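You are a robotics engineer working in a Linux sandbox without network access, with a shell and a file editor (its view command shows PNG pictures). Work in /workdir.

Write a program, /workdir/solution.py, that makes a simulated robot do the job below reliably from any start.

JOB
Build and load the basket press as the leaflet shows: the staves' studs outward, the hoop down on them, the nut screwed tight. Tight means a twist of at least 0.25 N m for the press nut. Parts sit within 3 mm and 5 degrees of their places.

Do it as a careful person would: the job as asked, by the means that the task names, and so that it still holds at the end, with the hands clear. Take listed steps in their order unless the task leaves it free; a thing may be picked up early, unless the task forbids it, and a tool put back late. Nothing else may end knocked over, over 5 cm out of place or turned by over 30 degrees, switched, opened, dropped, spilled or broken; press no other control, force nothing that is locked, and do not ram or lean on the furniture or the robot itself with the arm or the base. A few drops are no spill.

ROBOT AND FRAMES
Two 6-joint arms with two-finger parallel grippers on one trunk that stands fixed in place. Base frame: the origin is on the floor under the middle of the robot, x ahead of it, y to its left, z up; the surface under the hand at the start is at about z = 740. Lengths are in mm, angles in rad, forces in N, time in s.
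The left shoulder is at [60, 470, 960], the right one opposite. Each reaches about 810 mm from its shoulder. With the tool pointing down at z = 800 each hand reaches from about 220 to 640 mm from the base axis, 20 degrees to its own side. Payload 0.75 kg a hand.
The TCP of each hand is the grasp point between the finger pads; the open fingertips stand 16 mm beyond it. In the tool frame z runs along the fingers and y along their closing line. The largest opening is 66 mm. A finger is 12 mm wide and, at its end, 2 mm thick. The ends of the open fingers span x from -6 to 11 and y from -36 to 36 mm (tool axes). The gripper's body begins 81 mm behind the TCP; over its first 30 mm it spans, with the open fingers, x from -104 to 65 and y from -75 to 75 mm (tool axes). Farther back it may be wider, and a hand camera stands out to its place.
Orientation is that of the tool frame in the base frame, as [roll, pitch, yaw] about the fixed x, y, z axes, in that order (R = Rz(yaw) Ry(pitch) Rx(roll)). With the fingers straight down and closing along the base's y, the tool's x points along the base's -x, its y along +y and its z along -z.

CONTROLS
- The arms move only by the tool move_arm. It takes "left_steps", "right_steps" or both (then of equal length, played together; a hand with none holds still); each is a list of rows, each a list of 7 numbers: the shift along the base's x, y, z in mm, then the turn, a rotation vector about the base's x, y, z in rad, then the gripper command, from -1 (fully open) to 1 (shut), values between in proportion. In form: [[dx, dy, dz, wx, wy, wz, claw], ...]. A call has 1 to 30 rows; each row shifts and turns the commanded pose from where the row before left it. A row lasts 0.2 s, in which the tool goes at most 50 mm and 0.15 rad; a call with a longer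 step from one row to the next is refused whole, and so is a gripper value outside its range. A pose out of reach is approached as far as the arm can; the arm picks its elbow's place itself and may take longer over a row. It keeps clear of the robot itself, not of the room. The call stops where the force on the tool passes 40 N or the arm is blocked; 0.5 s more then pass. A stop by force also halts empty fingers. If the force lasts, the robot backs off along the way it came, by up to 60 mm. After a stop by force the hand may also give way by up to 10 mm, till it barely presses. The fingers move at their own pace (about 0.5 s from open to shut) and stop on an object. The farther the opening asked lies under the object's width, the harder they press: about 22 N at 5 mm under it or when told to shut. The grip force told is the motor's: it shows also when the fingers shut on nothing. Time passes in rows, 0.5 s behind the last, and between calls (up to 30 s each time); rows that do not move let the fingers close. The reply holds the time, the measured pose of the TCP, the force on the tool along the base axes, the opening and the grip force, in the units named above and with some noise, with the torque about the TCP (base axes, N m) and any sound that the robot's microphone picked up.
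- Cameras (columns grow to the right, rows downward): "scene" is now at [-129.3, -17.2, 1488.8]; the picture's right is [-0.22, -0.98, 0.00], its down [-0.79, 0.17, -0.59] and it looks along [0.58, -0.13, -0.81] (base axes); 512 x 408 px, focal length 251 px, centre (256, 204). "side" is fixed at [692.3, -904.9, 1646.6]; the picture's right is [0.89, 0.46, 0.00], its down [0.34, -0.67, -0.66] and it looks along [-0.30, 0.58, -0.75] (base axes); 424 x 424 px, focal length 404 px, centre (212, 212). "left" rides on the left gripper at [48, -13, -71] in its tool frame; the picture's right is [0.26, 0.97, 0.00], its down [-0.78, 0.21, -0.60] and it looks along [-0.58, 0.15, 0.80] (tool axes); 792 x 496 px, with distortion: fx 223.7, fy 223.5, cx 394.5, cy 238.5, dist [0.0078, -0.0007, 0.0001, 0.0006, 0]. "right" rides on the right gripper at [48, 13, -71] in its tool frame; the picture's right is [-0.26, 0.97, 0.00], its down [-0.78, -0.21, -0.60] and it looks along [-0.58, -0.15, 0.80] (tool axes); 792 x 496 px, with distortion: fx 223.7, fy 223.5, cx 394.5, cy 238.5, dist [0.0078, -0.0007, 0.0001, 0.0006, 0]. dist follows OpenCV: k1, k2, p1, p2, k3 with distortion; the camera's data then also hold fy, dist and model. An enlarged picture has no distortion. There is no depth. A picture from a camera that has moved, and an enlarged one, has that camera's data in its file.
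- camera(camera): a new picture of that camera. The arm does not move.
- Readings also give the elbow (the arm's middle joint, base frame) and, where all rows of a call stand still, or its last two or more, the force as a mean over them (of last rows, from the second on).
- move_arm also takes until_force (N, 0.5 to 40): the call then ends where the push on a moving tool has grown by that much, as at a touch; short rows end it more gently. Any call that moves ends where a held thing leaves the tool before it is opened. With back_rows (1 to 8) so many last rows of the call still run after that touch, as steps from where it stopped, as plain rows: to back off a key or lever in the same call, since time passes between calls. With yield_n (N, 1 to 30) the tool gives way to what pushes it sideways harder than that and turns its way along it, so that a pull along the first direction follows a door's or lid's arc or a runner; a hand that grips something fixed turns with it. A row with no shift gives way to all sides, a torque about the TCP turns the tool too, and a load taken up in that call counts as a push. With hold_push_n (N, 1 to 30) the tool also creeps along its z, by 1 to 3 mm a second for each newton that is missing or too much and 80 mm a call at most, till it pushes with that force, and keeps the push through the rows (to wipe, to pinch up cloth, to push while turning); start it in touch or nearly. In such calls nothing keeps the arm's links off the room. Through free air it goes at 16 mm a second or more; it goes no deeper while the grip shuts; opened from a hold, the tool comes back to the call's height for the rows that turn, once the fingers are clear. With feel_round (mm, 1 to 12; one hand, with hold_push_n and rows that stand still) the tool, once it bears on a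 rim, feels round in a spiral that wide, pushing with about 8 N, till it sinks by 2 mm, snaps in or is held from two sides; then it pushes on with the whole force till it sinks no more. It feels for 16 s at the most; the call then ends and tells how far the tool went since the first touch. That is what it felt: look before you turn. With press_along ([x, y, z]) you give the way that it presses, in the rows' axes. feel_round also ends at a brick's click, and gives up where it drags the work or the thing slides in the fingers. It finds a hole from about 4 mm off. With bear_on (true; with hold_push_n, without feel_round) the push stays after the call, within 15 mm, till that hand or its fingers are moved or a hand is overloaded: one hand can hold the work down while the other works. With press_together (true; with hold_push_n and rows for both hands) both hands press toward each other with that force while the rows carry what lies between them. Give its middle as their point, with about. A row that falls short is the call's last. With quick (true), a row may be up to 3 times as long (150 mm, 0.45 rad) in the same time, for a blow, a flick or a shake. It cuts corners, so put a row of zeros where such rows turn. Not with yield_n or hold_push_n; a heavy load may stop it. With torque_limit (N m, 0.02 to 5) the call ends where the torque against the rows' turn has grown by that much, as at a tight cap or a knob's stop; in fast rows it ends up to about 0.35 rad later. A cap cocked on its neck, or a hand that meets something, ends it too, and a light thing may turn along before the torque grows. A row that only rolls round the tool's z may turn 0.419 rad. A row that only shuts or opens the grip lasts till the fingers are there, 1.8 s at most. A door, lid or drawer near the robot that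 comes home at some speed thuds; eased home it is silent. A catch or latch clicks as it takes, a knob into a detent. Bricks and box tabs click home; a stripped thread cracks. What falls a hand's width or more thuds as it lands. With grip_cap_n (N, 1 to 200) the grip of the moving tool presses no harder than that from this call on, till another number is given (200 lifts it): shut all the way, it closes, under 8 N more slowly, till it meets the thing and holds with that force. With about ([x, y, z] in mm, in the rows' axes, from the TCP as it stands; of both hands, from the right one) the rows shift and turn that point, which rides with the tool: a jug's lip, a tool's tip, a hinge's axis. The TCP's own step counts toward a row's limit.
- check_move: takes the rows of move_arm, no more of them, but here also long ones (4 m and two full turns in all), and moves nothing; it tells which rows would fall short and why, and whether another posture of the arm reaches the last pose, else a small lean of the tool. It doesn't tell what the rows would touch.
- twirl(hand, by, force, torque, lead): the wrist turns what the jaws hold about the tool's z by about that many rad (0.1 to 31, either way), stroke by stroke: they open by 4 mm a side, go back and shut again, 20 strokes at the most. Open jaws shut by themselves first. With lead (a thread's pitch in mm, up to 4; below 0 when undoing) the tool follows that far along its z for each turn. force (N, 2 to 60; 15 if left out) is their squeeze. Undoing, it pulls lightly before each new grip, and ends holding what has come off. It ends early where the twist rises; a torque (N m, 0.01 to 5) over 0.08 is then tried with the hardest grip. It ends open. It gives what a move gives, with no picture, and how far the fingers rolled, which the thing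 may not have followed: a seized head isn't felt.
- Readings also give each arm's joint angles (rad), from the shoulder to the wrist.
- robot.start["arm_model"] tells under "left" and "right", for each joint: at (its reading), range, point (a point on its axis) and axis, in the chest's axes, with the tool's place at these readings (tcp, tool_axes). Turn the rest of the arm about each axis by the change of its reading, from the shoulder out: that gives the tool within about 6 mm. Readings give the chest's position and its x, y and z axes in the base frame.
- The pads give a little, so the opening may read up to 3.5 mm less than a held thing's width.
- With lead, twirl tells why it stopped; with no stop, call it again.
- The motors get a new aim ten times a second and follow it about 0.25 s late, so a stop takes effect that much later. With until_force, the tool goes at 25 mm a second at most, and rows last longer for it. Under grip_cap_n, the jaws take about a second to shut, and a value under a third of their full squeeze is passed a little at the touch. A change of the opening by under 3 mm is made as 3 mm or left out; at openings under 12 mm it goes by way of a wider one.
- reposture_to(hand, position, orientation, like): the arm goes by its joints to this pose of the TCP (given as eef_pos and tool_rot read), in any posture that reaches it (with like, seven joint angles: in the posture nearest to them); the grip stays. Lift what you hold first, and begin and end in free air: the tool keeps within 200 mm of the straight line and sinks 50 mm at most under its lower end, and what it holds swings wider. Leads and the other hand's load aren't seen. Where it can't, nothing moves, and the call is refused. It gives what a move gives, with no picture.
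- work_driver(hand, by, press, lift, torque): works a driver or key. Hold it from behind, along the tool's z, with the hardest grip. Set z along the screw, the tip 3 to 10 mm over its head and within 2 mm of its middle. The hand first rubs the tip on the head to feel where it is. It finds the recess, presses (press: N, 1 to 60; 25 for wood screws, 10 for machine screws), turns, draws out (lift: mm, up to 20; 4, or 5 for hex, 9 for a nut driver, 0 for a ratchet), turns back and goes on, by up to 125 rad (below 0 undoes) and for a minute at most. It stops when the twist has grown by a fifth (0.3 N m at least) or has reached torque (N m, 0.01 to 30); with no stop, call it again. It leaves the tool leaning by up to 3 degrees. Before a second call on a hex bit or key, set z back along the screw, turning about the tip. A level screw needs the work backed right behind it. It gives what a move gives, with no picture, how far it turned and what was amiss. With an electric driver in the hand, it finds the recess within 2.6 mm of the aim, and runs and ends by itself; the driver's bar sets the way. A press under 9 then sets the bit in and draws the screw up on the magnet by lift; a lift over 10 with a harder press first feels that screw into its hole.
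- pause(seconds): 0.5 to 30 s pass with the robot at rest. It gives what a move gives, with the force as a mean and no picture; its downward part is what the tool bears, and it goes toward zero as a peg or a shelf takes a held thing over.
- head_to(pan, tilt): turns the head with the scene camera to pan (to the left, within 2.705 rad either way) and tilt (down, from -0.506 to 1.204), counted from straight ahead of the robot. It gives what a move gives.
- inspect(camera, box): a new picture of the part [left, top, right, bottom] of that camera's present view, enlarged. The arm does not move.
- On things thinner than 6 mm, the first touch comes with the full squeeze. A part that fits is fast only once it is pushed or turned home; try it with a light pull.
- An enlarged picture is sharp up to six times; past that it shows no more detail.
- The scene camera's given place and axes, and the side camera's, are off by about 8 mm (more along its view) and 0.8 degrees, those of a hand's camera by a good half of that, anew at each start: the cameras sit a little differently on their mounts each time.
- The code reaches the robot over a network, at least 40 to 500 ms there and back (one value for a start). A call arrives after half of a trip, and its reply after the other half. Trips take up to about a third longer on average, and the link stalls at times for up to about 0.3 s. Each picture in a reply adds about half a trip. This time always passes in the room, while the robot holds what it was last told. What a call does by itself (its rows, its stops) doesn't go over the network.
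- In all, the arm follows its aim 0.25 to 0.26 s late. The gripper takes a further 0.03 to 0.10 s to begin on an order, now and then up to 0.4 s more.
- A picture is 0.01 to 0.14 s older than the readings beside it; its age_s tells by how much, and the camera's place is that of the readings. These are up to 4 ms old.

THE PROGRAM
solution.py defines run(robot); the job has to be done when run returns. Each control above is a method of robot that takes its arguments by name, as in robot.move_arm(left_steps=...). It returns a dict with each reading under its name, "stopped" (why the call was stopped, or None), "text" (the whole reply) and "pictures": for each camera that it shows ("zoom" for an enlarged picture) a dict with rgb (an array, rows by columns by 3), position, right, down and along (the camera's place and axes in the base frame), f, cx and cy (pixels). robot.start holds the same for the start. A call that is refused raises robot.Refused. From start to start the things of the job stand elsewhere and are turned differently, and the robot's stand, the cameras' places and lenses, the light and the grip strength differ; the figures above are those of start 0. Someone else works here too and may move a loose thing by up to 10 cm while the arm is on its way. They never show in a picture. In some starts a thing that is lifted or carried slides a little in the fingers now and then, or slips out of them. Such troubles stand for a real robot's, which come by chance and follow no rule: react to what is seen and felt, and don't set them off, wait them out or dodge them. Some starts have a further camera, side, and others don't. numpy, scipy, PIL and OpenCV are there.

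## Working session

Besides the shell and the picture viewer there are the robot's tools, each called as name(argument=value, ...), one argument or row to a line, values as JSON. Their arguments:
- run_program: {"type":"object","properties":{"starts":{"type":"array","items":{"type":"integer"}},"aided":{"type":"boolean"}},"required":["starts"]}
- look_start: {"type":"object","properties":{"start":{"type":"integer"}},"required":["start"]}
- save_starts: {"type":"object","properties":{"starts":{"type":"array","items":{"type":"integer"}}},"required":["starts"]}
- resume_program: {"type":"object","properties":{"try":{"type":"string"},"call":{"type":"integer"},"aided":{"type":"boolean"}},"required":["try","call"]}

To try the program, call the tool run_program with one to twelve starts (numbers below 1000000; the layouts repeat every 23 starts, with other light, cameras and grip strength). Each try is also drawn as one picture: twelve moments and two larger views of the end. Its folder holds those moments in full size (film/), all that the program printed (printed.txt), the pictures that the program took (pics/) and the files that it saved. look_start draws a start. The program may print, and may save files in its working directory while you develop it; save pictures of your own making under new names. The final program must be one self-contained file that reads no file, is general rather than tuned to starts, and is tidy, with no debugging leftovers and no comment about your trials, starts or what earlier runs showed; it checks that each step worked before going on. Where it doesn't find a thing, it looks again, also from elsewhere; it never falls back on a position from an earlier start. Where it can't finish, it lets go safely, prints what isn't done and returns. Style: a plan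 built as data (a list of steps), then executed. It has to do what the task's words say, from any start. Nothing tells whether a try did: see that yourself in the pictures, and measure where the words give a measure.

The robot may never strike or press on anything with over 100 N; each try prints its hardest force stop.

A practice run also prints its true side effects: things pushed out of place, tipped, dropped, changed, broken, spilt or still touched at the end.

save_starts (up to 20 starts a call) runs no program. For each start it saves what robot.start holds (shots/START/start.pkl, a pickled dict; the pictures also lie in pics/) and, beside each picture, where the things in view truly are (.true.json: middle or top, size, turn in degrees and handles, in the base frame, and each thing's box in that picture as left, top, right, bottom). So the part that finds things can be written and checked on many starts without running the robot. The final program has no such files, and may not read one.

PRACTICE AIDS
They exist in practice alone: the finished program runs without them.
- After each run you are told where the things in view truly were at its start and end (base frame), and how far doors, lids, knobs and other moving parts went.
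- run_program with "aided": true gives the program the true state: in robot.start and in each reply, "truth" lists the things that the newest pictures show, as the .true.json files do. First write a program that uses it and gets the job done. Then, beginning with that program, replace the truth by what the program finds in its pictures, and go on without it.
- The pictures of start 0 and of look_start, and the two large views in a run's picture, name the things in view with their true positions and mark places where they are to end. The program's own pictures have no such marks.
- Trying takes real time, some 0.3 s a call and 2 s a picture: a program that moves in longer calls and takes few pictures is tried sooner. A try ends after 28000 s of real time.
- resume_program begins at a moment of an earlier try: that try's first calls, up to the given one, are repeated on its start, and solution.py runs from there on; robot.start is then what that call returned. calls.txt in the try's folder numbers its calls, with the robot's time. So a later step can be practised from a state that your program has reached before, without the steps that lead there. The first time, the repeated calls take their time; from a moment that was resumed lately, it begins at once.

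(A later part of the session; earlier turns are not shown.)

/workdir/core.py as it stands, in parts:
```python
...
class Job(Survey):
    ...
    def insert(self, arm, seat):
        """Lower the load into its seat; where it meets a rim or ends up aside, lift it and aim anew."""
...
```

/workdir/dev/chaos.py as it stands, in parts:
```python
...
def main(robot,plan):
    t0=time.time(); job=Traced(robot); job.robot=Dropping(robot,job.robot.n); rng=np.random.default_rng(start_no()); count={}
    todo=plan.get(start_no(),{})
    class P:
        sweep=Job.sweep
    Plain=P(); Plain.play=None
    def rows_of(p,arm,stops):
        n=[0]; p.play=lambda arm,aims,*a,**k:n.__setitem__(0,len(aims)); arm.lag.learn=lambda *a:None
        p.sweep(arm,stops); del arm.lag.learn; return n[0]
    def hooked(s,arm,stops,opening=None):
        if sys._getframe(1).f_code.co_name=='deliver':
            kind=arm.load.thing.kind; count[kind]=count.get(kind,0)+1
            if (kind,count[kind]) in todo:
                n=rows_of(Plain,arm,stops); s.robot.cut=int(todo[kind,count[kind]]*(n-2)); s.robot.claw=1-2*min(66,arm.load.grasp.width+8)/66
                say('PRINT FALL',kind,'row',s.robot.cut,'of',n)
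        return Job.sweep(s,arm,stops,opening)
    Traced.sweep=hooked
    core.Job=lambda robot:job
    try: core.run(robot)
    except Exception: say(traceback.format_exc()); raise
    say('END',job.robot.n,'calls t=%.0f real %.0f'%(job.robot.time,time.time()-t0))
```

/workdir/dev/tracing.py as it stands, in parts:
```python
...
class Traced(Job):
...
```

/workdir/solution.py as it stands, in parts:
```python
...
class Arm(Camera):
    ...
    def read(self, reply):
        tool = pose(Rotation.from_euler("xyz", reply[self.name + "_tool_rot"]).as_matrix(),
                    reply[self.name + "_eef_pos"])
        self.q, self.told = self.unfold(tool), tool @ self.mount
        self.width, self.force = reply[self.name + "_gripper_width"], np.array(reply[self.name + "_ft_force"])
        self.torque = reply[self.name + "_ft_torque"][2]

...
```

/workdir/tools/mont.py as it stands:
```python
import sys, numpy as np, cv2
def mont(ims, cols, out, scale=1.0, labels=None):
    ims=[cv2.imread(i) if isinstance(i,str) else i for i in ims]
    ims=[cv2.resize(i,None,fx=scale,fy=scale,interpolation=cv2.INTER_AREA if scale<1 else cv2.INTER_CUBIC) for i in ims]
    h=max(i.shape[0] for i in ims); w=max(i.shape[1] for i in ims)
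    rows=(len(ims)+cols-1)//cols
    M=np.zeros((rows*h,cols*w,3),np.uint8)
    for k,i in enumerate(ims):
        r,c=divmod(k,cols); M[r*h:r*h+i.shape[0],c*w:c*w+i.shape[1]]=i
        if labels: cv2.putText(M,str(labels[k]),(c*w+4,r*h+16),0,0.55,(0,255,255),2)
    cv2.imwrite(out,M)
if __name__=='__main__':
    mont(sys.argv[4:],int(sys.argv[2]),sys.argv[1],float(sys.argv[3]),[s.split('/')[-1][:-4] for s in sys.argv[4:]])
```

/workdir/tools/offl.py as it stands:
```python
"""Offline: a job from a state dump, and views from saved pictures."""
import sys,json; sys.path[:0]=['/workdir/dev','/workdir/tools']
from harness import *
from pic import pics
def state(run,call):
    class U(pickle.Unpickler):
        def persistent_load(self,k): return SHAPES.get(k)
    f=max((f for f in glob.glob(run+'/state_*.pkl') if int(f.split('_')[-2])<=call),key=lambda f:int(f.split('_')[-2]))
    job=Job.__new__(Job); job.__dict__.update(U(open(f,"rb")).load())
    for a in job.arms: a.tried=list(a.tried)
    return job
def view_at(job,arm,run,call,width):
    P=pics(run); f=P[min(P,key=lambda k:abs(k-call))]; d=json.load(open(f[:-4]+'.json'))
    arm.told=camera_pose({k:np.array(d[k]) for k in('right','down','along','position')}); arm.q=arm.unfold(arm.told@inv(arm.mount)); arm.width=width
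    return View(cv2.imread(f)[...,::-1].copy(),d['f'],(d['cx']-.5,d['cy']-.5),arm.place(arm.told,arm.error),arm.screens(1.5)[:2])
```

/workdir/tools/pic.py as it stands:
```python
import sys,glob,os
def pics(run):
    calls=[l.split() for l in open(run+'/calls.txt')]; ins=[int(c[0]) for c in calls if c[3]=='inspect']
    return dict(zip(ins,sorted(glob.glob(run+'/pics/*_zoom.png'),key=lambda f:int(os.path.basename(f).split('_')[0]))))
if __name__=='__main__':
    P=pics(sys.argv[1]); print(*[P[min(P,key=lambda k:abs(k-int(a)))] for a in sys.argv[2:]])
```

```bash
cd /workdir && cat runs/044_start103/solution.py; python3 - <<'E'
s=open('dev/chaos.py').read()
if 'FLAG' not in s:
    s=s.replace("    Traced.sweep=hooked\n","""    Traced.sweep=hooked
    conf=Traced.confirm
    def flagged(s,camera,thing,seat,*a):
        r=conf(s,camera,thing,seat,*a)
        if camera is s.scene and todo.pop(('flag',thing.kind,int(thing.seat)),None): say('PRINT FLAG',thing.kind,thing.seat); return False
        return r
    Traced.confirm=flagged
""")
    open('dev/chaos.py','w').write(s)
E
OMP_NUM_THREADS=1 python3 tools/smoke.py runs/028_start99 99 2>&1 | tail -12
```

```text
import sys
sys.path.insert(0,'/workdir/dev')
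from chaos import main
PLAN={103:{('parcel',1):.35,('stave',6):.6,('block',1):.5},
      105:{('parcel',2):.6,('hoop',1):.5,('nut',1):.4},
      107:{('stave',4):.95,('board',1):.7,('nut',1):.85},
      108:{('parcel',1):.15,('stave',9):.85,('board',2):.3,('block',2):.95}}
def run(robot): main(robot,PLAN)
Trouble: the fingers do not get round the stave
Trouble: the fingers do not get round the stave
Trouble: the fingers do not get round the stave
Trouble: the nut has seized above the blocks
Trouble: the nut has seized above the blocks
Trouble: the nut has seized above the blocks
Trouble: the nut has seized above the blocks
The press is built and the nut is tight.
703 calls 83s
```

```bash
cd /workdir && cat > solution.py <<'E'
import sys
sys.path.insert(0,'/workdir/dev')
from chaos import main
PLAN={103:{('parcel',1):.35,('block',1):.5},
      127:{('flag','board',0):1},
      126:{('flag','board',1):1,('nut',1):.3},
      128:{('flag','block',1):1,('board',1):.9,('nut',1):.95}}
def run(robot): main(robot,PLAN)
E
```

```text
(no output)
```

run_program(
  starts=[103,126,127,128],
)

```text
start 103: the program ran to its end; ended at 1969 s after 982 calls; force stops 0; side effects: none; picture: runs/048_start103/film.png
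truly, at the start (base frame, mm): oak stave middle [630.0, 71.0, 792.0], turned 72.0 degrees; oak stave middle [389.0, 154.0, 792.0], turned -120.0 degrees; oak stave middle [490.0, -37.0, 792.0], turned -73.0 degrees; oak stave middle [583.0, -218.0, 792.0], turned 170.0 degrees; oak stave middle [291.0, 240.0, 792.0], turned 77.0 degrees; oak stave middle [596.0, -59.0, 792.0], turned 97.0 degrees; oak stave middle [603.0, 174.0, 792.0], turned -88.0 degrees; oak stave middle [384.0, 328.0, 792.0], turned -148.0 degrees; iron hoop middle [554.0, -368.0, 748.0], turned -78.0 degrees; pomace parcel middle [303.0, 13.0, 780.0], turned -156.0 degrees; half board middle [315.0, -267.0, 753.0], turned 110.0 degrees; press block middle [334.0, -634.0, 753.0], turned 113.0 degrees; pomace parcel middle [306.0, 109.0, 780.0], turned -41.0 degrees; half board middle [327.0, -485.0, 753.0], turned -74.0 degrees; press block middle [566.0, -621.0, 753.0], turned 56.0 degrees; press nut middle [299.0, -79.0, 756.0], turned 62.0 degrees
truly, at the end (base frame, mm): oak stave middle [388.0, -191.0, 842.0], turned -45.0 degrees; oak stave middle [490.0, -150.0, 842.0], turned 90.0 degrees; oak stave middle [430.0, -91.0, 842.0], turned 180.0 degrees; oak stave middle [472.0, -108.0, 842.0], turned 135.0 degrees; oak stave middle [472.0, -192.0, 842.0], turned 46.0 degrees; oak stave middle [371.0, -150.0, 842.0], turned -90.0 degrees; oak stave middle [430.0, -209.0, 842.0], turned 0.0 degrees; oak stave middle [388.0, -108.0, 842.0], turned -135.0 degrees; iron hoop middle [431.0, -148.0, 872.0], turned -90.0 degrees; pomace parcel middle [403.0, -151.0, 830.0], turned 89.0 degrees; half board middle [406.0, -150.0, 883.0], turned 91.0 degrees; press block middle [431.0, -128.0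, 895.0], turned -91.0 degrees; pomace parcel middle [459.0, -150.0, 830.0], turned -90.0 degrees; half board middle [458.0, -150.0, 883.0], turned -90.0 degrees; press block middle [430.0, -171.0, 895.0], turned 90.0 degrees; press nut middle [430.0, -150.0, 924.0], turned 109.0 degrees
Trouble: the right arm was stopped on its way: let fall
Trouble: the right arm was stopped on its way: let fall
Trouble: the nut has left the fingers
The press is built and the nut is tight.

start 126: the program ran to its end; ended at 1932 s after 892 calls; force stops 0; side effects: none; picture: runs/048_start126/film.png
truly, at the start (base frame, mm): oak stave middle [630.0, 71.0, 792.0], turned 72.0 degrees; oak stave middle [389.0, 154.0, 792.0], turned -120.0 degrees; oak stave middle [490.0, -37.0, 792.0], turned -73.0 degrees; oak stave middle [583.0, -218.0, 792.0], turned 170.0 degrees; oak stave middle [291.0, 240.0, 792.0], turned 77.0 degrees; oak stave middle [596.0, -59.0, 792.0], turned 97.0 degrees; oak stave middle [603.0, 174.0, 792.0], turned -88.0 degrees; oak stave middle [384.0, 328.0, 792.0], turned -148.0 degrees; iron hoop middle [554.0, -368.0, 748.0], turned -78.0 degrees; pomace parcel middle [303.0, 13.0, 780.0], turned -156.0 degrees; half board middle [315.0, -267.0, 753.0], turned 110.0 degrees; press block middle [334.0, -634.0, 753.0], turned 113.0 degrees; pomace parcel middle [306.0, 109.0, 780.0], turned -41.0 degrees; half board middle [327.0, -485.0, 753.0], turned -74.0 degrees; press block middle [566.0, -621.0, 753.0], turned 56.0 degrees; press nut middle [299.0, -79.0, 756.0], turned 62.0 degrees
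truly, at the end (base frame, mm): oak stave middle [388.0, -192.0, 842.0], turned -45.0 degrees; oak stave middle [430.0, -91.0, 842.0], turned -180.0 degrees; oak stave middle [489.0, -150.0, 842.0], turned 90.0 degrees; oak stave middle [472.0, -109.0, 842.0], turned 135.0 degrees; oak stave middle [388.0, -109.0, 842.0], turned -135.0 degrees; oak stave middle [371.0, -150.0, 842.0], turned -90.0 degrees; oak stave middle [430.0, -210.0, 842.0], turned 0.0 degrees; oak stave middle [472.0, -192.0, 842.0], turned 45.0 degrees; iron hoop middle [430.0, -150.0, 872.0], turned -90.0 degrees; pomace parcel middle [457.0, -151.0, 830.0], turned -90.0 degrees; half board middle [404.0, -150.0, 883.0], turned 90.0 degrees; press block middle [430.0, -130.0, 895.0], turned 90.0 degrees; pomace parcel middle [403.0, -151.0, 830.0], turned 90.0 degrees; half board middle [455.0, -150.0, 883.0], turned -90.0 degrees; press block middle [430.0, -172.0, 895.0], turned -90.0 degrees; press nut middle [430.0, -150.0, 924.0], turned 127.0 degrees
Trouble: the right arm was stopped on its way: let fall
The press is built and the nut is tight.

start 127: the program ran to its end; ended at 2084 s after 979 calls; force stops 0; side effects: none; picture: runs/048_start127/film.png
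truly, at the start (base frame, mm): oak stave middle [450.0, 383.0, 792.0], turned -115.0 degrees; oak stave middle [638.0, 216.0, 792.0], turned -8.0 degrees; oak stave middle [357.0, 153.0, 792.0], turned -162.0 degrees; oak stave middle [569.0, -197.0, 792.0], turned -84.0 degrees; oak stave middle [584.0, 71.0, 792.0], turned -53.0 degrees; oak stave middle [662.0, -8.0, 792.0], turned 3.0 degrees; oak stave middle [433.0, 252.0, 792.0], turned 64.0 degrees; oak stave middle [629.0, 411.0, 792.0], turned -33.0 degrees; iron hoop middle [701.0, -367.0, 748.0], turned 121.0 degrees; pomace parcel middle [332.0, 29.0, 780.0], turned -161.0 degrees; half board middle [503.0, -304.0, 753.0], turned -41.0 degrees; press block middle [346.0, -293.0, 753.0], turned -163.0 degrees; pomace parcel middle [334.0, 277.0, 780.0], turned -118.0 degrees; half board middle [487.0, -544.0, 753.0], turned 37.0 degrees; press block middle [354.0, -407.0, 753.0], turned 56.0 degrees; press nut middle [376.0, -151.0, 756.0], turned 74.0 degrees
truly, at the end (base frame, mm): oak stave middle [523.0, -92.0, 842.0], turned 45.0 degrees; oak stave middle [438.0, -92.0, 842.0], turned -45.0 degrees; oak stave middle [438.0, -8.0, 842.0], turned -135.0 degrees; oak stave middle [480.0, 9.0, 842.0], turned 180.0 degrees; oak stave middle [421.0, -50.0, 842.0], turned -90.0 degrees; oak stave middle [539.0, -50.0, 842.0], turned 90.0 degrees; oak stave middle [522.0, -9.0, 842.0], turned 135.0 degrees; oak stave middle [480.0, -110.0, 842.0], turned 0.0 degrees; iron hoop middle [481.0, -50.0, 872.0], turned -90.0 degrees; pomace parcel middle [508.0, -51.0, 830.0], turned -90.0 degrees; half board middle [455.0, -51.0, 883.0], turned 90.0 degrees; press block middle [480.0, -71.0, 895.0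], turned -91.0 degrees; pomace parcel middle [452.0, -48.0, 830.0], turned 90.0 degrees; half board middle [507.0, -51.0, 883.0], turned -90.0 degrees; press block middle [481.0, -28.0, 895.0], turned 89.0 degrees; press nut middle [480.0, -50.0, 924.0], turned 168.0 degrees
The press is built and the nut is tight.

start 128: the program ran to its end; ended at 3346 s after 1514 calls; force stops 0; side effects: bp nut is still touched; picture: runs/048_start128/film.png
truly, at the start (base frame, mm): oak stave middle [249.0, 43.0, 792.0], turned -85.0 degrees; oak stave middle [388.0, 30.0, 792.0], turned 34.0 degrees; oak stave middle [244.0, 104.0, 792.0], turned 160.0 degrees; oak stave middle [615.0, -316.0, 792.0], turned 121.0 degrees; oak stave middle [531.0, 247.0, 792.0], turned 103.0 degrees; oak stave middle [300.0, -108.0, 792.0], turned -15.0 degrees; oak stave middle [488.0, -73.0, 792.0], turned -142.0 degrees; oak stave middle [488.0, 290.0, 792.0], turned -108.0 degrees; iron hoop middle [516.0, -441.0, 748.0], turned -89.0 degrees; pomace parcel middle [300.0, -27.0, 780.0], turned -165.0 degrees; half board middle [365.0, -528.0, 753.0], turned 132.0 degrees; press block middle [357.0, -419.0, 753.0], turned -90.0 degrees; pomace parcel middle [371.0, 156.0, 780.0], turned -82.0 degrees; half board middle [271.0, -651.0, 753.0], turned 83.0 degrees; press block middle [406.0, -636.0, 753.0], turned 17.0 degrees; press nut middle [294.0, -175.0, 756.0], turned 175.0 degrees
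truly, at the end (base frame, mm): oak stave middle [430.0, -141.0, 842.0], turned -180.0 degrees; oak stave middle [388.0, -159.0, 842.0], turned -135.0 degrees; oak stave middle [371.0, -200.0, 842.0], turned -90.0 degrees; oak stave middle [490.0, -200.0, 842.0], turned 90.0 degrees; oak stave middle [430.0, -260.0, 842.0], turned 0.0 degrees; oak stave middle [472.0, -242.0, 842.0], turned 45.0 degrees; oak stave middle [472.0, -158.0, 842.0], turned 135.0 degrees; oak stave middle [388.0, -242.0, 842.0], turned -45.0 degrees; iron hoop middle [430.0, -201.0, 872.0], turned 90.0 degrees; pomace parcel middle [458.0, -200.0, 830.0], turned -91.0 degrees; half board middle [455.0, -199.0, 883.0], turned -90.0 degrees; press block middle [430.0, -222.0, 895.0], turned -90.0 degrees; pomace parcel middle [403.0, -198.0, 830.0], turned 90.0 degrees; half board middle [403.0, -200.0, 883.0], turned 90.0 degrees; press block middle [428.0, -179.0, 895.0], turned -90.0 degrees; press nut middle [196.0, -328.0, 752.0], turned -90.0 degrees
Trouble: the right arm was stopped on its way: stopped in row 7 (right hand): the held thi
Trouble: a board is not where it should be
Trouble: the right arm was stopped on its way: let fall
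Trouble: the right arm was stopped on its way: let fall
Trouble: no part for this step can be reached
Trouble: no part for this step can be reached
Trouble: no part for this step can be reached
Trouble: no part for this step can be reached
Trouble: no part for this step can be reached
Trouble: no part for this step can be reached
Trouble: no part for this step can be reached
Not done: set the nut on the spindle; screw the nut tight
```

```bash
cd /workdir; for s in 103 126 127 128; do echo "--- $s"; sed -n '/fill board 1/,/tighten/p' runs/048_start$s/log.txt | grep -E "^==|^##|sits|PRINT|STOCK" | cut -c1-150 | head -48; done
```

```text
--- 103
## 584 fill board 1 t=1183
== 584 board 1 right from [ 329. -487.  739.] to [ 457. -151.  870.] more 0 cost 0.6 w 13.4 pad [ 0. -2. 21.] lean 1 swivel 0.00 0 0.4s
      sits True [-0.3 -0.6  0.   0.   0.  -0.2]
## 605 fill board 0 t=1215
== 605 board 0 right from [ 317. -268.  740.] to [ 406. -151.  870.] more 0 cost 0.7 w 13.4 pad [ 0. -2. 21.] lean 1 swivel 0.00 0 0.7s
      sits True [ 0.3 -1.2  0.   0.   0.   0.7]
## 628 fill block 1 t=1254
== 628 block 0 right from [ 336. -635.  739.] to [ 431. -130.  882.] more 0 cost 1.2 w 26 pad [ 0. 21. 24.] lean 1 swivel 0.00 0 0.6s
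PRINT FALL block row 37 of 76
PRINT Trouble: the right arm was stopped on its way: let fall
STOCK 4 9 views missing [] odd block[ 463. -427.  740.]~hoop[  39. -101.    0.   -0.    0.  177.] 47s
== 680 block 0 right from [ 463. -427.  740.] to [ 431. -130.  882.] more 0 cost 1.2 w 26 pad [  0. -21.  24.] lean 1 swivel 0.00 0 0.6s
      sits False [ 0.9  1.8  0.4 -0.2  0.2 -0.6]
== 705 block 0 right from [ 433. -131.  882.] to [ 431. -130.  882.] more 0 cost 1.9 w 26 pad [ 0. 21. 24.] lean 1 swivel 0.00 0 0.5s
      sits True [ 0.3 -1.4  0.   0.   0.  -0.7]
## 731 fill block 0 t=1460
== 731 block 1 right from [ 568. -626.  739.] to [ 432. -172.  882.] more 0 cost 1.2 w 26 pad [  0. -21.  24.] lean 1 swivel 0.00 0 0.4s
      sits True [ 1.  -0.2  0.   0.   0.   0.2]
## 753 set_nut t=1499
      sits True [ 0.4 -0.8  0.   0.   0.   0.4]
      sits True [-0.3  2.1  0.   0.   0.  -0.2]
      sits True [ 0.7 -1.8  0.   0.   0.  -0.3]
      sits True [ 0.9 -0.2  0.   0.   0.   0.3]
== 758 nut 0 right from [301. -80. 741.] to [ 432. -151.  920.] more 0 cost 1.3 w 26 pad [ 0.  0. 16.] lean 15 swivel 0.00 0 0.9s
PRINT Trouble: the nut has left the fingers
STOCK 5 9 views missing [] odd 5s
      sits True [ 0.4 -0.9  0.   0.   0.   0.5]
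      sits True [-0.2  2.2  0.   0.   0.  -0.3]
      sits True [ 0.7 -1.8  0.   0.   0.  -0.3]
      sits True [ 0.9 -0.2  0.   0.   0.   0.3]
== 814 nut 0 right from [301. -80. 741.] to [ 432. -151.  920.] more 0 cost 1.7 w 26 pad [ 0.  0. 16.] lean 15 swivel 0.00 0 1.0s
      sits True [-0.1 -0.1  0.   0.   0.   0.1]
## 837 tighten t=1635
--- 126
## 455 fill board 1 t=1006
== 455 board 1 right from [ 328. -486.  739.] to [ 456. -151.  870.] more 0 cost 0.4 w 13.4 pad [ 0. -2. 21.] lean 1 swivel 0.00 0 0.4s
      sits True [ 1.3 -0.2  0.   0.   0.   0.3]
## 476 fill board 0 t=1043
== 476 board 0 right from [ 316. -268.  740.] to [ 405. -151.  870.] more 0 cost 0.5 w 13.4 pad [ 0. -2. 21.] lean 1 swivel 0.00 0 0.6s
      sits True [ 0.2  0.   0.   0.   0.  -0.1]
## 498 fill block 1 t=1084
== 498 block 0 right from [ 336. -639.  736.] to [ 430. -130.  882.] more 0 cost 1.1 w 26 pad [ 0. 21. 24.] lean 1 swivel 0.00 0 0.7s
      sits True [0.2 0.8 0.  0.  0.  0.6]
## 524 fill block 0 t=1146
== 524 block 1 right from [ 568. -627.  738.] to [ 431. -172.  882.] more 0 cost 1.1 w 26 pad [ 0. 21. 24.] lean 1 swivel 0.00 0 0.7s
      sits True [-0.  -0.5  0.   0.   0.   0.1]
## 547 set_nut t=1191
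      sits True [ 0.2 -0.6  0.   0.   0.   0.2]
      sits True [1.2 0.1 0.  0.  0.  0.4]
PRINT FLAG board 1
      sits True [0.9 0.4 0.  0.  0.  0.6]
      sits True [ 0.2  0.3  0.   0.   0.  -0.5]
== 552 block 0 right from [ 430. -129.  882.] to [ 440. -480.  740.] more 1 cost 5.0 w 26 pad [ 0. 21. 24.] lean 1 swivel 0.00 0 0.9s
== 571 block 0 right from [ 431. -172.  882.] to [ 600. -400.  740.] more 1 cost 5.0 w 26 pad [  0. -21.  24.] lean 1 swivel 0.00 0 0.8s
== 590 board 1 right from [ 456. -152.  870.] to [ 456. -151.  870.] more 0 cost 0.6 w 13.4 pad [ 0. -2. 21.] lean 1 swivel 0.00 0 0.4s
      sits True [-0.2 -0.7  0.   0.   0.   0.1]
== 613 block 0 right from [ 441. -479.  739.] to [ 430. -130.  882.] more 0 cost 1.1 w 26 pad [ 0. 21. 24.] lean 1 swivel 0.00 0 1.1s
      sits True [-0.8 -0.   0.   0.   0.   0. ]
== 636 block 1 right from [ 600. -399.  740.] to [ 431. -172.  882.] more 0 cost 1.1 w 26 pad [ 0. 21. 24.] lean 1 swivel 0.00 0 0.5s
      sits True [1.  0.4 0.  0.  0.  0.1]
      sits True [ 0.3 -0.   0.   0.   0.  -0.3]
      sits True [-0.2 -0.3  0.   0.   0.   0. ]
      sits True [ 0.2 -0.2  0.   0.   0.   0.1]
      sits True [-0.5 -0.1  0.   0.   0.   0.1]
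== 662 nut 0 right from [300. -80. 741.] to [ 431. -151.  920.] more 0 cost 1.2 w 26 pad [ 0.  0. 16.] lean 15 swivel 0.00 0 0.8s
PRINT FALL nut row 5 of 19
PRINT Trouble: the right arm was stopped on its way: let fall
STOCK 2 9 views missing [] odd 9s
      sits True [ 0.6 -0.   0.   0.   0.  -0.6]
      sits True [-0.3 -0.2  0.   0.   0.   0.1]
      sits True [-0.5 -0.5  0.   0.   0.  -0.1]
      sits True [-0.6 -0.2  0.   0.   0.   0.1]
== 718 nut 0 right from [302. -79. 740.] to [ 431. -151.  920.] more 0 cost 1.7 w 26 pad [ 0.  0. 16.] lean 15 swivel 0.00 0 1.0s
      sits True [-0.   0.1  0.   0.   0.   0.5]
## 740 tighten t=1559
--- 127
## 519 fill board 1 t=1145
== 519 board 1 right from [ 486. -550.  740.] to [508. -56. 870.] more 0 cost 1.1 w 13.4 pad [ 0. -2. 21.] lean 30 swivel 0.00 0 0.4s
      sits True [ 0.8 -0.7  0.   0.   0.  -0.6]
## 549 fill board 0 t=1200
== 549 board 0 right from [ 504. -312.  737.] to [457. -55. 870.] more 0 cost 0.5 w 13.4 pad [ 0. -2. 21.] lean 15 swivel 0.00 0 0.5s
      sits True [-0.9  0.6  0.   0.   0.   0.6]
## 573 fill block 1 t=1243
== 573 block 0 right from [ 347. -300.  740.] to [482. -34. 882.] more 0 cost 1.4 w 26 pad [  0. -21.  24.] lean 15 swivel 0.00 0 0.5s
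      sits True [-1.3  0.1  0.   0.   0.   0.2]
## 595 fill block 0 t=1284
== 595 block 1 right from [ 354. -413.  740.] to [482. -77. 882.] more 0 cost 1.4 w 26 pad [ 0. 21. 24.] lean 15 swivel 0.00 0 0.4s
      sits True [-0.2 -1.4  0.   0.   0.  -0.2]
## 617 set_nut t=1328
      sits True [ 0.9 -0.1  0.   0.   0.  -0. ]
      sits True [-1.2  0.5  0.   0.   0.   0.6]
PRINT FLAG board 0
      sits True [-0.6 -1.   0.   0.   0.  -0.1]
      sits True [0.2 1.  0.  0.  0.  1.2]
== 622 block 0 right from [482. -33. 882.] to [ 460. -240.  740.] more 1 cost 5.6 w 26 pad [ 0. 21. 24.] lean 15 swivel 0.00 0 1.1s
== 638 block 0 right from [484. -77. 882.] to [ 500. -420.  740.] more 1 cost 5.6 w 26 pad [ 0. 21. 24.] lean 15 swivel 0.00 0 1.0s
== 658 board 0 right from [456. -57. 870.] to [457. -55. 870.] more 0 cost 0.9 w 13.4 pad [ 0. -2. 21.] lean 15 swivel 0.00 0 0.4s
      sits True [-1.4 -0.3  0.   0.   0.   0.6]
== 682 block 0 right from [ 498. -419.  739.] to [482. -34. 882.] more 0 cost 1.4 w 26 pad [  0. -21.  24.] lean 15 swivel 0.00 0 0.5s
      sits False [ 1.3 -1.1  0.3  0.1  0.3 -0.1]
== 745 block 0 right from [481. -36. 882.] to [482. -34. 882.] more 0 cost 2.2 w 26 pad [  0. -21.  24.] lean 15 swivel 0.00 0 0.5s
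      sits True [-1.   0.8  0.   0.   0.   0.4]
== 769 block 1 right from [ 461. -240.  739.] to [482. -77. 882.] more 0 cost 1.4 w 26 pad [  0. -21.  24.] lean 15 swivel 0.00 0 1.5s
      sits True [-0.5  0.4  0.   0.   0.  -0.4]
      sits True [ 0.4 -0.   0.   0.   0.  -0.4]
      sits True [-1.2  0.   0.   0.   0.  -0.3]
      sits True [ 1.  -0.6  0.   0.   0.  -0.1]
      sits True [ 0.2  1.3  0.   0.   0.  -0.1]
== 800 nut 0 right from [ 378. -156.  741.] to [482. -56. 920.] more 0 cost 0.8 w 26 pad [ 0.  0. 16.] lean 15 swivel 0.00 0 0.9s
      sits True [-0.3 -0.2  0.   0.   0.   0.1]
## 825 tighten t=1684
--- 128
## 571 fill board 1 t=1100
== 571 board 1 right from [ 368. -531.  739.] to [ 461. -203.  870.] more 0 cost 0.4 w 13.4 pad [ 0. -2. 21.] lean 15 swivel 0.00 0 0.4s
PRINT Trouble: a board is not where it should be
STOCK 3 9 views missing [] odd board[ 449. -505.  740.]~board[-39. -78.   0.   0.  -0. -12.] 9s
== 611 board 1 right from [ 449. -505.  740.] to [ 461. -203.  870.] more 0 cost 0.4 w 13.4 pad [ 0. -2. 21.] lean 15 swivel 0.00 0 0.4s
PRINT FALL board row 33 of 39
PRINT Trouble: the right arm was stopped on its way: let fall
STOCK 4 9 views missing ['board'] odd 48s
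STOCK 5 17 views missing [] odd board[ 502. -229.  822.]~stave[-133.  -50.   82.  -57.   63.  -28.] 81s
== 691 board 1 right from [ 502. -229.  822.] to [ 461. -203.  870.] more 0 cost 2.1 w 13.4 pad [ 0. -1. 21.] lean 45 swivel 0.00 0 0.9s
      sits True [-0.6  0.3  0.   0.   0.  -0.5]
## 719 fill board 0 t=1413
== 719 board 0 right from [ 274. -652.  740.] to [ 410. -202.  870.] more 0 cost 0.4 w 13.4 pad [ 0. -2. 21.] lean 1 swivel 0.00 0 0.5s
      sits True [-1.1  1.   0.   0.   0.  -0.1]
## 743 fill block 1 t=1464
== 743 block 0 right from [ 409. -638.  740.] to [ 435. -181.  882.] more 0 cost 1.2 w 26 pad [  0. -21.  24.] lean 1 swivel 0.00 0 0.7s
      sits True [ 0.4 -0.7  0.   0.   0.   0.5]
## 765 fill block 0 t=1510
== 765 block 1 right from [ 360. -421.  741.] to [ 436. -224.  882.] more 0 cost 1.2 w 26 pad [  0. -21.  24.] lean 1 swivel 0.00 0 0.5s
      sits True [-0.1  0.2  0.   0.   0.   1.1]
## 787 set_nut t=1545
      sits True [ 0.3 -0.4  0.   0.   0.   1. ]
PRINT FLAG block 1
      sits True [-0.  -0.1  0.   0.   0.   0.3]
      sits True [-1.   0.5  0.   0.   0.  -0. ]
      sits True [-0.4  0.7  0.   0.   0.  -0.4]
== 792 block 1 right from [ 436. -224.  882.] to [ 436. -224.  882.] more 0 cost 2.0 w 26 pad [  0. -21.  24.] lean 1 swivel 0.00 0 0.5s
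      sits True [-0.2 -0.8  0.   0.   0.   0.6]
      sits True [ 0.2 -1.1  0.   0.   0.   0.9]
      sits True [ 0.1 -0.2  0.   0.   0.   0.4]
      sits True [-1.   0.5  0.   0.   0.  -0. ]
      sits True [-0.4  0.7  0.   0.   0.  -0.4]
== 816 nut 0 right from [ 300. -177.  741.] to [ 435. -203.  920.] more 0 cost 3.7 w 6 pad [22.  0. 23.] lean 1 swivel 0.00 0 15.5s
PRINT FALL nut row 16 of 19
PRINT Trouble: the right arm was stopped on its way: let fall
STOCK 6 9 views missing ['nut'] odd 45s
STOCK 7 17 views missing ['nut'] odd 86s
STOCK 8 16 views missing ['nut'] odd 80s
      sits False [ 1.9 -6.5  1.2  0.3 -0.3  1.2]
      sits True [0.3 0.5 0.  0.  0.  0.6]
      sits True [-0.3  0.9  0.   0.   0.   0.4]
      sits True [-0.1  0.   0.   0.   0.  -1. ]
== 927 block 1 right from [ 442. -222.  883.] to [ 436. -224.  882.] more 0 cost 1.9 w 26 pad [  0. -21.  24.] lean 1 swivel 0.00 0 0.4s
      sits True [-0.9  0.3  0.   0.   0.   0.1]
      sits True [-0.7  0.3  0.   0.   0.   0.3]
      sits True [0.3 0.5 0.  0.  0.  0.6]
      sits True [-0.3  0.9  0.   0.   0.   0.4]
      sits True [-0.4 -0.   0.   0.   0.  -0.7]
```

View /workdir/runs/048_start128/film.png

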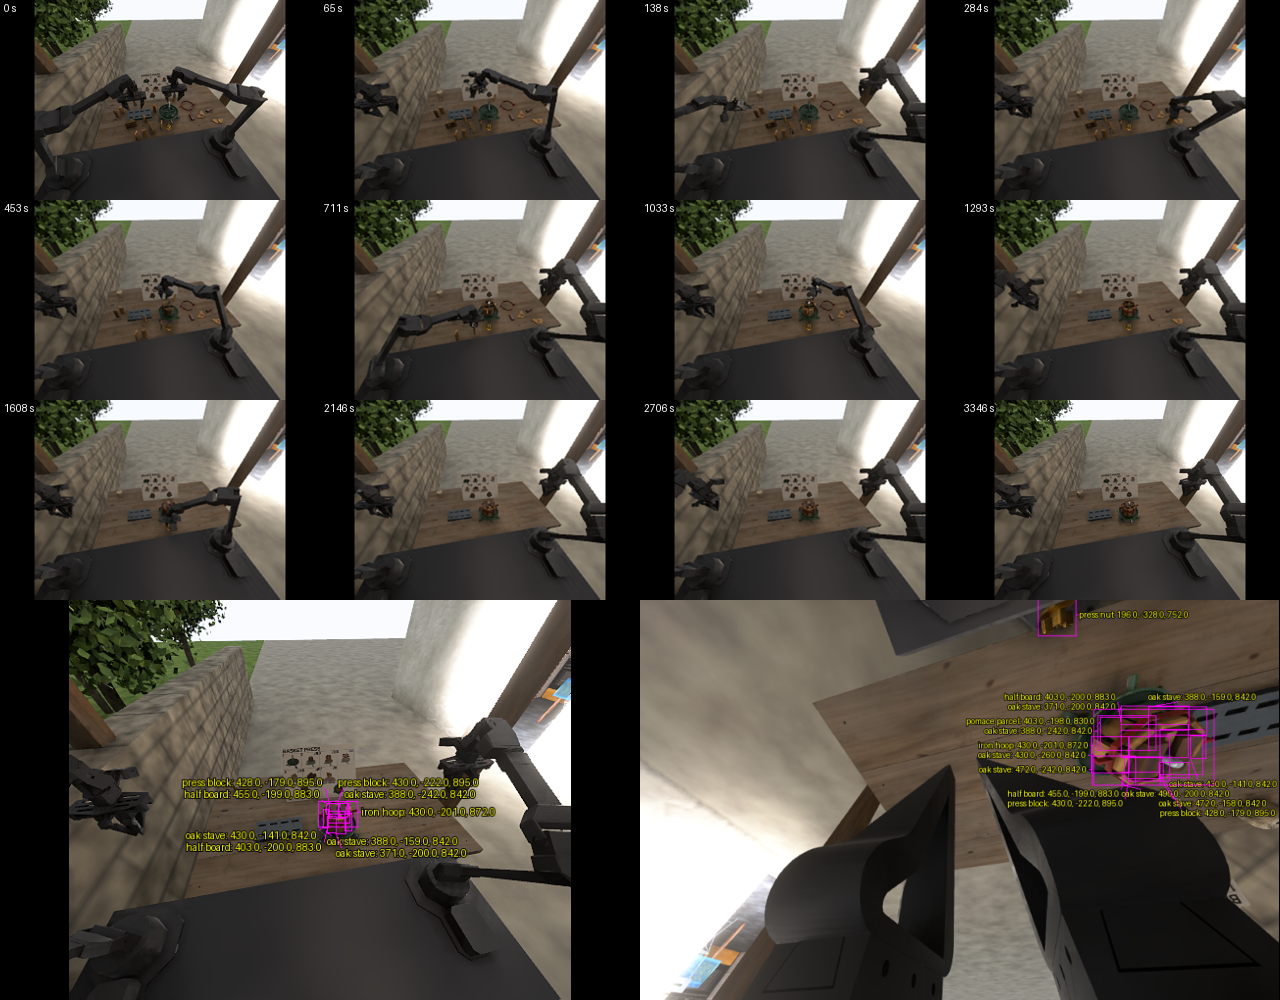

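```bash
cd /workdir && sed -n '/fill board 0/,/set_nut/p' runs/048_start103/log.txt | cut -c1-170 | grep -v "in_hand\|route" | head -60; ls runs/048_start103/o06[0-3]*
```

```text
## 605 fill board 0 t=1215
== 605 board 0 right from [ 317. -268.  740.] to [ 406. -151.  870.] more 0 cost 0.7 w 13.4 pad [ 0. -2. 21.] lean 1 swivel 0.00 0 0.7s
   608 locate 0.73/240 [-1.1  1.1 -0.7  0.3  0.2 -0.1]
      grip 611 w 12.8 F [0.7 0.9 4. ]
   615 gauge 0.66/201 [ 0.1  0.   0.4 -0.4  0.5  0. ] | 0.64/606 [-0.4  0.  -0.1 -0.  -0.   0.6]
      off [ 0.6 15.8 41.2 -0.5  0.  -0.5] held [-0.2  0.3 -0.6  0.3  0.4 -0. ] w 12.8 F [-3.4 -2.1  0.4]
   619 gauge 0.77/160 [-0.4 -0.  -0.3 -0.5 -0.1 -0.1] | 0.56/434 [-0.3  0.2  0.2  0.  -0.   0.6]
      off [-0.2 -0.2 17.3  0.2  0.1  0.2] held [-0.2  0.7 -0.3  0.4  0.5  0.1] w 12.8 F [-0.9  0.1  1.5]
   621 gauge 0.84/110 [ 0.4 -0.2  0.6 -0.5 -0.1 -0.1] | 0.41/453 [-0.  -0.1  0.   0.1  0.   0.6]
      off [ 0.8 -0.8  8.1  0.  -0.1 -0.2] held [ 0.   0.3 -0.9  0.5  0.5  0.1] w 12.8 F [-1.   0.9  4. ]
   623 gauge 0.76/59 [ 0.1 -0.1 -0.5 -0.8  0.5 -0.2] | 0.43/451 [ 0.4  0.3 -0.3  0.1 -0.2  0.2]
      off [ 0.8 -0.8 -0.3 -0.1  0.1  0.8] held [ 0.   0.3 -0.9  0.5  0.5  0.1] w 12.8 F [-0.4 -0.7  4.2]
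   628 confirm 0.40/716 [ 0.1  0.3 -0.   0.2 -0.3  0.2] | 0.79/141 [ 0.2 -1.1 -0.7 -0.5 -0.2  0.7]
      sits True [ 0.3 -1.2  0.   0.   0.   0.7]
## 628 fill block 1 t=1254
== 628 block 0 right from [ 336. -635.  739.] to [ 431. -130.  882.] more 0 cost 1.2 w 26 pad [ 0. 21. 24.] lean 1 swivel 0.00 0 0.6s
   632 locate 0.84/144 [-1.1 -0.7  0.2 -0.3  0.4  0.1]
      grip 635 w 24.9 F [ 1.2 -1.1  1.2]
PRINT FALL block row 37 of 76
   SOUND 639 heard: thud
PRINT Trouble: the right arm was stopped on its way: let fall
    at sweep < deliver < carry_out < fill < attempt
STOCK 4 9 views missing [] odd block[ 463. -427.  740.]~hoop[  39. -101.    0.   -0.    0.  177.] 47s
== 680 block 0 right from [ 463. -427.  740.] to [ 431. -130.  882.] more 0 cost 1.2 w 26 pad [  0. -21.  24.] lean 1 swivel 0.00 0 0.6s
   684 locate 0.75/145 [ 1.3 -1.  -1.1 -1.  -0.1 -0.7]
      grip 689 w 24.9 F [-1.3  0.5  1.4]
   694 gauge 0.89/104 [-0.8  0.2  0.5 -0.6 -1.2 -0.2] | 0.48/738 [-0.3 -0.4 -0.4  0.   0.1  0.4]
      off [-15.4  -3.4  32.1  -1.1   0.4  -0.1] held [ 0.4 -1.1 -0.1 -2.  -0.6  0.2] w 24.9 F [0.4 0.8 1.3]
   698 gauge 0.86/104 [ 0.1 -0.1  0.4 -0.5 -0.5 -0.3] | 0.43/836 [-0.9  0.5 -0.1  0.  -0.  -0.1]
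      off [-0.8 -1.3  7.2 -0.2  0.4  0.6] held [ 0.  -1.2 -0.7 -2.5 -0.5  0.3] w 24.9 F [0.8 0.5 1.1]
   700 gauge 0.82/99 [ 0.4  0.3 -0.8 -0.2 -0.4 -0.5] | 0.41/809 [-0.8  0.6 -0.   0.   0.1 -0.1]
      off [ 1.   0.5  1.1 -0.3  0.2  0.4] held [ 0.2 -0.9 -0.1 -2.9 -0.2  0.5] w 24.9 F [2.3 0.6 1.5]
   705 confirm 0.46/1152 [-0.1 -0.2 -0.2 -0.1  0.1  0.3] | 0.85/110 [ 0.9  1.8  0.4 -0.2  0.2 -0.6]
      sits False [ 0.9  1.8  0.4 -0.2  0.2 -0.6]
== 705 block 0 right from [ 433. -131.  882.] to [ 431. -130.  882.] more 0 cost 1.9 w 26 pad [ 0. 21. 24.] lean 1 swivel 0.00 0 0.5s
   708 locate 0.75/145 [-0.3  0.5  0.6 -0.7 -0.1  0.4]
      grip 711 w 24.9 F [1.7 0.6 7.3]
   716 gauge 0.91/104 [ 0.   0.1 -0.4 -0.8 -0.1  0.3] | 0.46/861 [ 0.3  0.2 -0.4 -0.  -0.1  0.3]
      off [ 8.7 -0.8 32.4 -0.2  2.6 -0.3] held [-0.5  0.  -1.5  0.2  0.8 -0.3] w 24.9 F [0.  1.3 2.2]
   719 gauge 0.85/101 [ 0.3  0.1  0.  -0.9 -0.1  0.2] | 0.44/811 [ 0.6 -0.7 -0.1  0.1  0.  -0.1]
      off [-0.4  1.5  6.3  0.2  0.   0.4] held [-0.5 -0.3 -1.6  0.3  0.9 -0.2] w 24.9 F [1.  0.5 1. ]
   721 gauge 0.85/103 [-0.4 -0.1  0.2  1.6 -1.   0.2] | 0.43/829 [ 0.7 -0.4 -0.1 -0.2 -0.1 -0. ]
      off [ 1.1  1.2  2.   1.5 -2.3  0.1] held [ 0.7  0.6 -2.1  1.4 -1.6 -0.2] w 24.9 F [0.2 0.6 1.3]
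   723 gauge 0.86/103 [ 0.4  0.  -0.6  1.7  0.4  0.2] | 0.43/846 [ 0.9 -0.8  0.2  0.1  0.1 -0.2]
      off [ 0.9  1.9  8.5  0.6 -2.3  0.3] held [ 0.7  0.  -1.4  0.9 -1.7 -0.2] w 24.9 F [ 1.5  0.4 -1.5]
   726 gauge 0.87/104 [-0.3  0.   0.4 -0.7  1.   0.2] | 0.42/839 [ 0.5  0.1 -0.1 -0.  -0.2  0.3]
      off [ 0.2 -1.3  2.7 -1.   2.7 -0.7] held [-0.4 -0.1 -1.4 -0.1  0.7 -0.2] w 24.9 F [ 0.7 -0.1  1.4]
   731 confirm 0.48/1223 [ 0.1  0.2 -0.2  0.1 -0.1  0.4] | 0.68/105 [ 0.3 -1.4 -0.6  0.1  0.2 -0.7]
      sits True [ 0.3 -1.4  0.   0.   0.  -0.7]
## 731 fill block 0 t=1460
== 731 block 1 right from [ 568. -626.  739.] to [ 432. -172.  882.] more 0 cost 1.2 w 26 pad [  0. -21.  24.] lean 1 swivel 0.00 0 0.4s
   734 locate 0.73/144 [ 0.   3.6 -0.2 -0.4  0.2  1. ]
      grip 737 w 24.9 F [ 2.1 -0.3  5.3]
   741 gauge 0.91/104 [-0.   0.  -0.4 -0.5  0.7  0.2] | 0.52/847 [ 0.   0.2  0.5  0.  -0.1  0.2]
      off [-12.9  -0.7  33.    0.7  -2.4  -0.2] held [ 0.3  0.8  1.9  1.  -0.5 -0.2] w 24.9 F [-0.2  0.   1.2]
   746 gauge 0.85/103 [ 0.3 -0.6 -0.3  0.6 -2.   0.2] | 0.54/823 [ 0.4 -0.3 -0.4  0.2 -0.   0.5]
      off [-3.5  0.7  8.6 -2.1  1.1 -0.2] held [-0.8  0.3  1.5 -1.   0.6 -0.2] w 24.9 F [-0.1  0.4  1.7]
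   748 gauge 0.79/78 [-0.4 -0.5 -0.1 -0.6  2.2  0.4] | 0.50/772 [ 0.3 -0.1 -0.2  0.2 -0.1  0.4]
      off [ 1.3 -0.1  3.3  1.9 -1.2 -0.4] held [-0.1  0.7  2.4  1.2 -0.6 -0.4] w 24.9 F [-4.6 -3.  -1.3]
   753 confirm 0.49/1211 [ 0.   0.1  0.3  0.1 -0.1  0.4] | 0.82/110 [ 0.7 -0.1 -0.7 -0.2 -1.2  0.2]
runs/048_start103/o0600_gauge.jpg
runs/048_start103/o0605_confirm.jpg
runs/048_start103/o0608_locate.jpg
runs/048_start103/o0613_in_hand.jpg
runs/048_start103/o0615_gauge.jpg
runs/048_start103/o0619_gauge.jpg
runs/048_start103/o0621_gauge.jpg
runs/048_start103/o0623_gauge.jpg
runs/048_start103/o0628_confirm.jpg
runs/048_start103/o0632_locate.jpg
runs/048_start103/o0637_in_hand.jpg
```

```bash
cd /workdir && python3 - <<'E'
import sys; sys.path.insert(0,'tools')
from pic import pics
P=pics('runs/048_start103'); print({k:v.split('/')[-1][:3] for k,v in P.items() if 600<=k<=757 and (k<630 or k>690)})
E
```

```text
{600: '652', 605: '657', 608: '660', 613: '665', 615: '668', 619: '672', 621: '674', 623: '676', 628: '681', 691: '746', 694: '749', 698: '753', 700: '755', 705: '760', 708: '763', 713: '768', 716: '771', 719: '774', 721: '776', 723: '779', 726: '782', 731: '787', 734: '790', 739: '795', 741: '797', 746: '802', 748: '804', 753: '809', 755: '811', 756: '812', 757: '813'}
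```

```bash
cd /workdir && OMP_NUM_THREADS=1 python3 tools/trace.py runs/048_start103 430 -150 657 672 681 753:0 760:0 763:0 771 774:0 776:0 779:0 787:0 809:01
```

```text
657 press 0.46 | board@[-25.   0.] d=[-1.   0.3] -0.2° 0.37/121 | board@[25.  0.] d=[-0.2 -0. ] -0.2° 0.74/195
672 press 0.32 | board@[-25.   0.] d=[-0.4  1.1] 0.1° 0.33/190 | board@[25.  0.] d=[ 0.1 -0.5] -0.5° 0.81/125
681 press 0.45 | board@[-25.   0.] d=[-0.1  0.1] 0.2° 0.77/192 | board@[25.  0.] d=[ 1.5 -0.2] -0.8° 0.72/129
753 press 0.38 | board@[-25.   0.] d=[-0.3 -0.3] 0.6° 0.59/137 | board@[25.  0.] d=[ 1.1 -0.3] -0.2° 0.67/164 | block@[-0. 21.] d=[-0.6  1.2] 0.1° 0.50/113
760 press 0.48 | board@[-25.   0.] d=[-0.4 -0. ] 0.5° 0.69/169 | board@[25.  0.] d=[0.1 0.4] 0.3° 0.60/170 | block@[-0. 21.] d=[ 0.6 -0.2] -0.5° 0.77/102
763 press 0.45 | board@[-25.   0.] d=[0.1 0.1] 0.4° 0.79/162 | board@[25.  0.] d=[ 0.9 -0.1] 0.3° 0.66/150 | block@[-0. 21.] d=[ 1.2 -0.6] -0.8° 0.75/110
771 press 0.25 | board@[-25.   0.] d=[2.1 1. ] -1.2° 0.48/168 | board@[25.  0.] d=[ 0.5 -0.4] -0.9° 0.48/189
774 press 0.43 | board@[-25.   0.] d=[ 0.5 -0.2] 1.1° 0.58/117 | board@[25.  0.] d=[ 2.  -0.1] -0.0° 0.76/153 | block@[-0. 21.] d=[-0.3  0.4] 0.2° 0.50/113
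776 press 0.43 | board@[-25.   0.] d=[-0.3 -0.4] 0.8° 0.63/127 | board@[25.  0.] d=[ 1.  -0.5] -0.2° 0.73/163 | block@[-0. 21.] d=[-1.5  0. ] -0.4° 0.72/145
779 press 0.42 | board@[-25.   0.] d=[-0.4 -0.3] 0.4° 0.60/134 | board@[25.  0.] d=[ 1.  -0.5] -0.5° 0.68/167 | block@[-0. 21.] d=[-1.2  0.8] -0.3° 0.51/113
787 press 0.48 | board@[-25.   0.] d=[-0.4 -0.1] 0.4° 0.73/176 | board@[25.  0.] d=[ 0.1 -0.1] -0.0° 0.64/168 | block@[-0. 21.] d=[0.5 0.3] -0.6° 0.65/101
809 press 0.46 | board@[-25.   0.] d=[ 0.3 -0.1] 0.8° 0.77/132 | board@[25.  0.] d=[ 1.6 -0.4] -0.2° 0.67/134 | block@[-0. 21.] d=[1.5 0.5] -1.0° 0.72/113 | block@[  0. -21.] d=[-0.1  0.4] 0.6° 0.79/117
```

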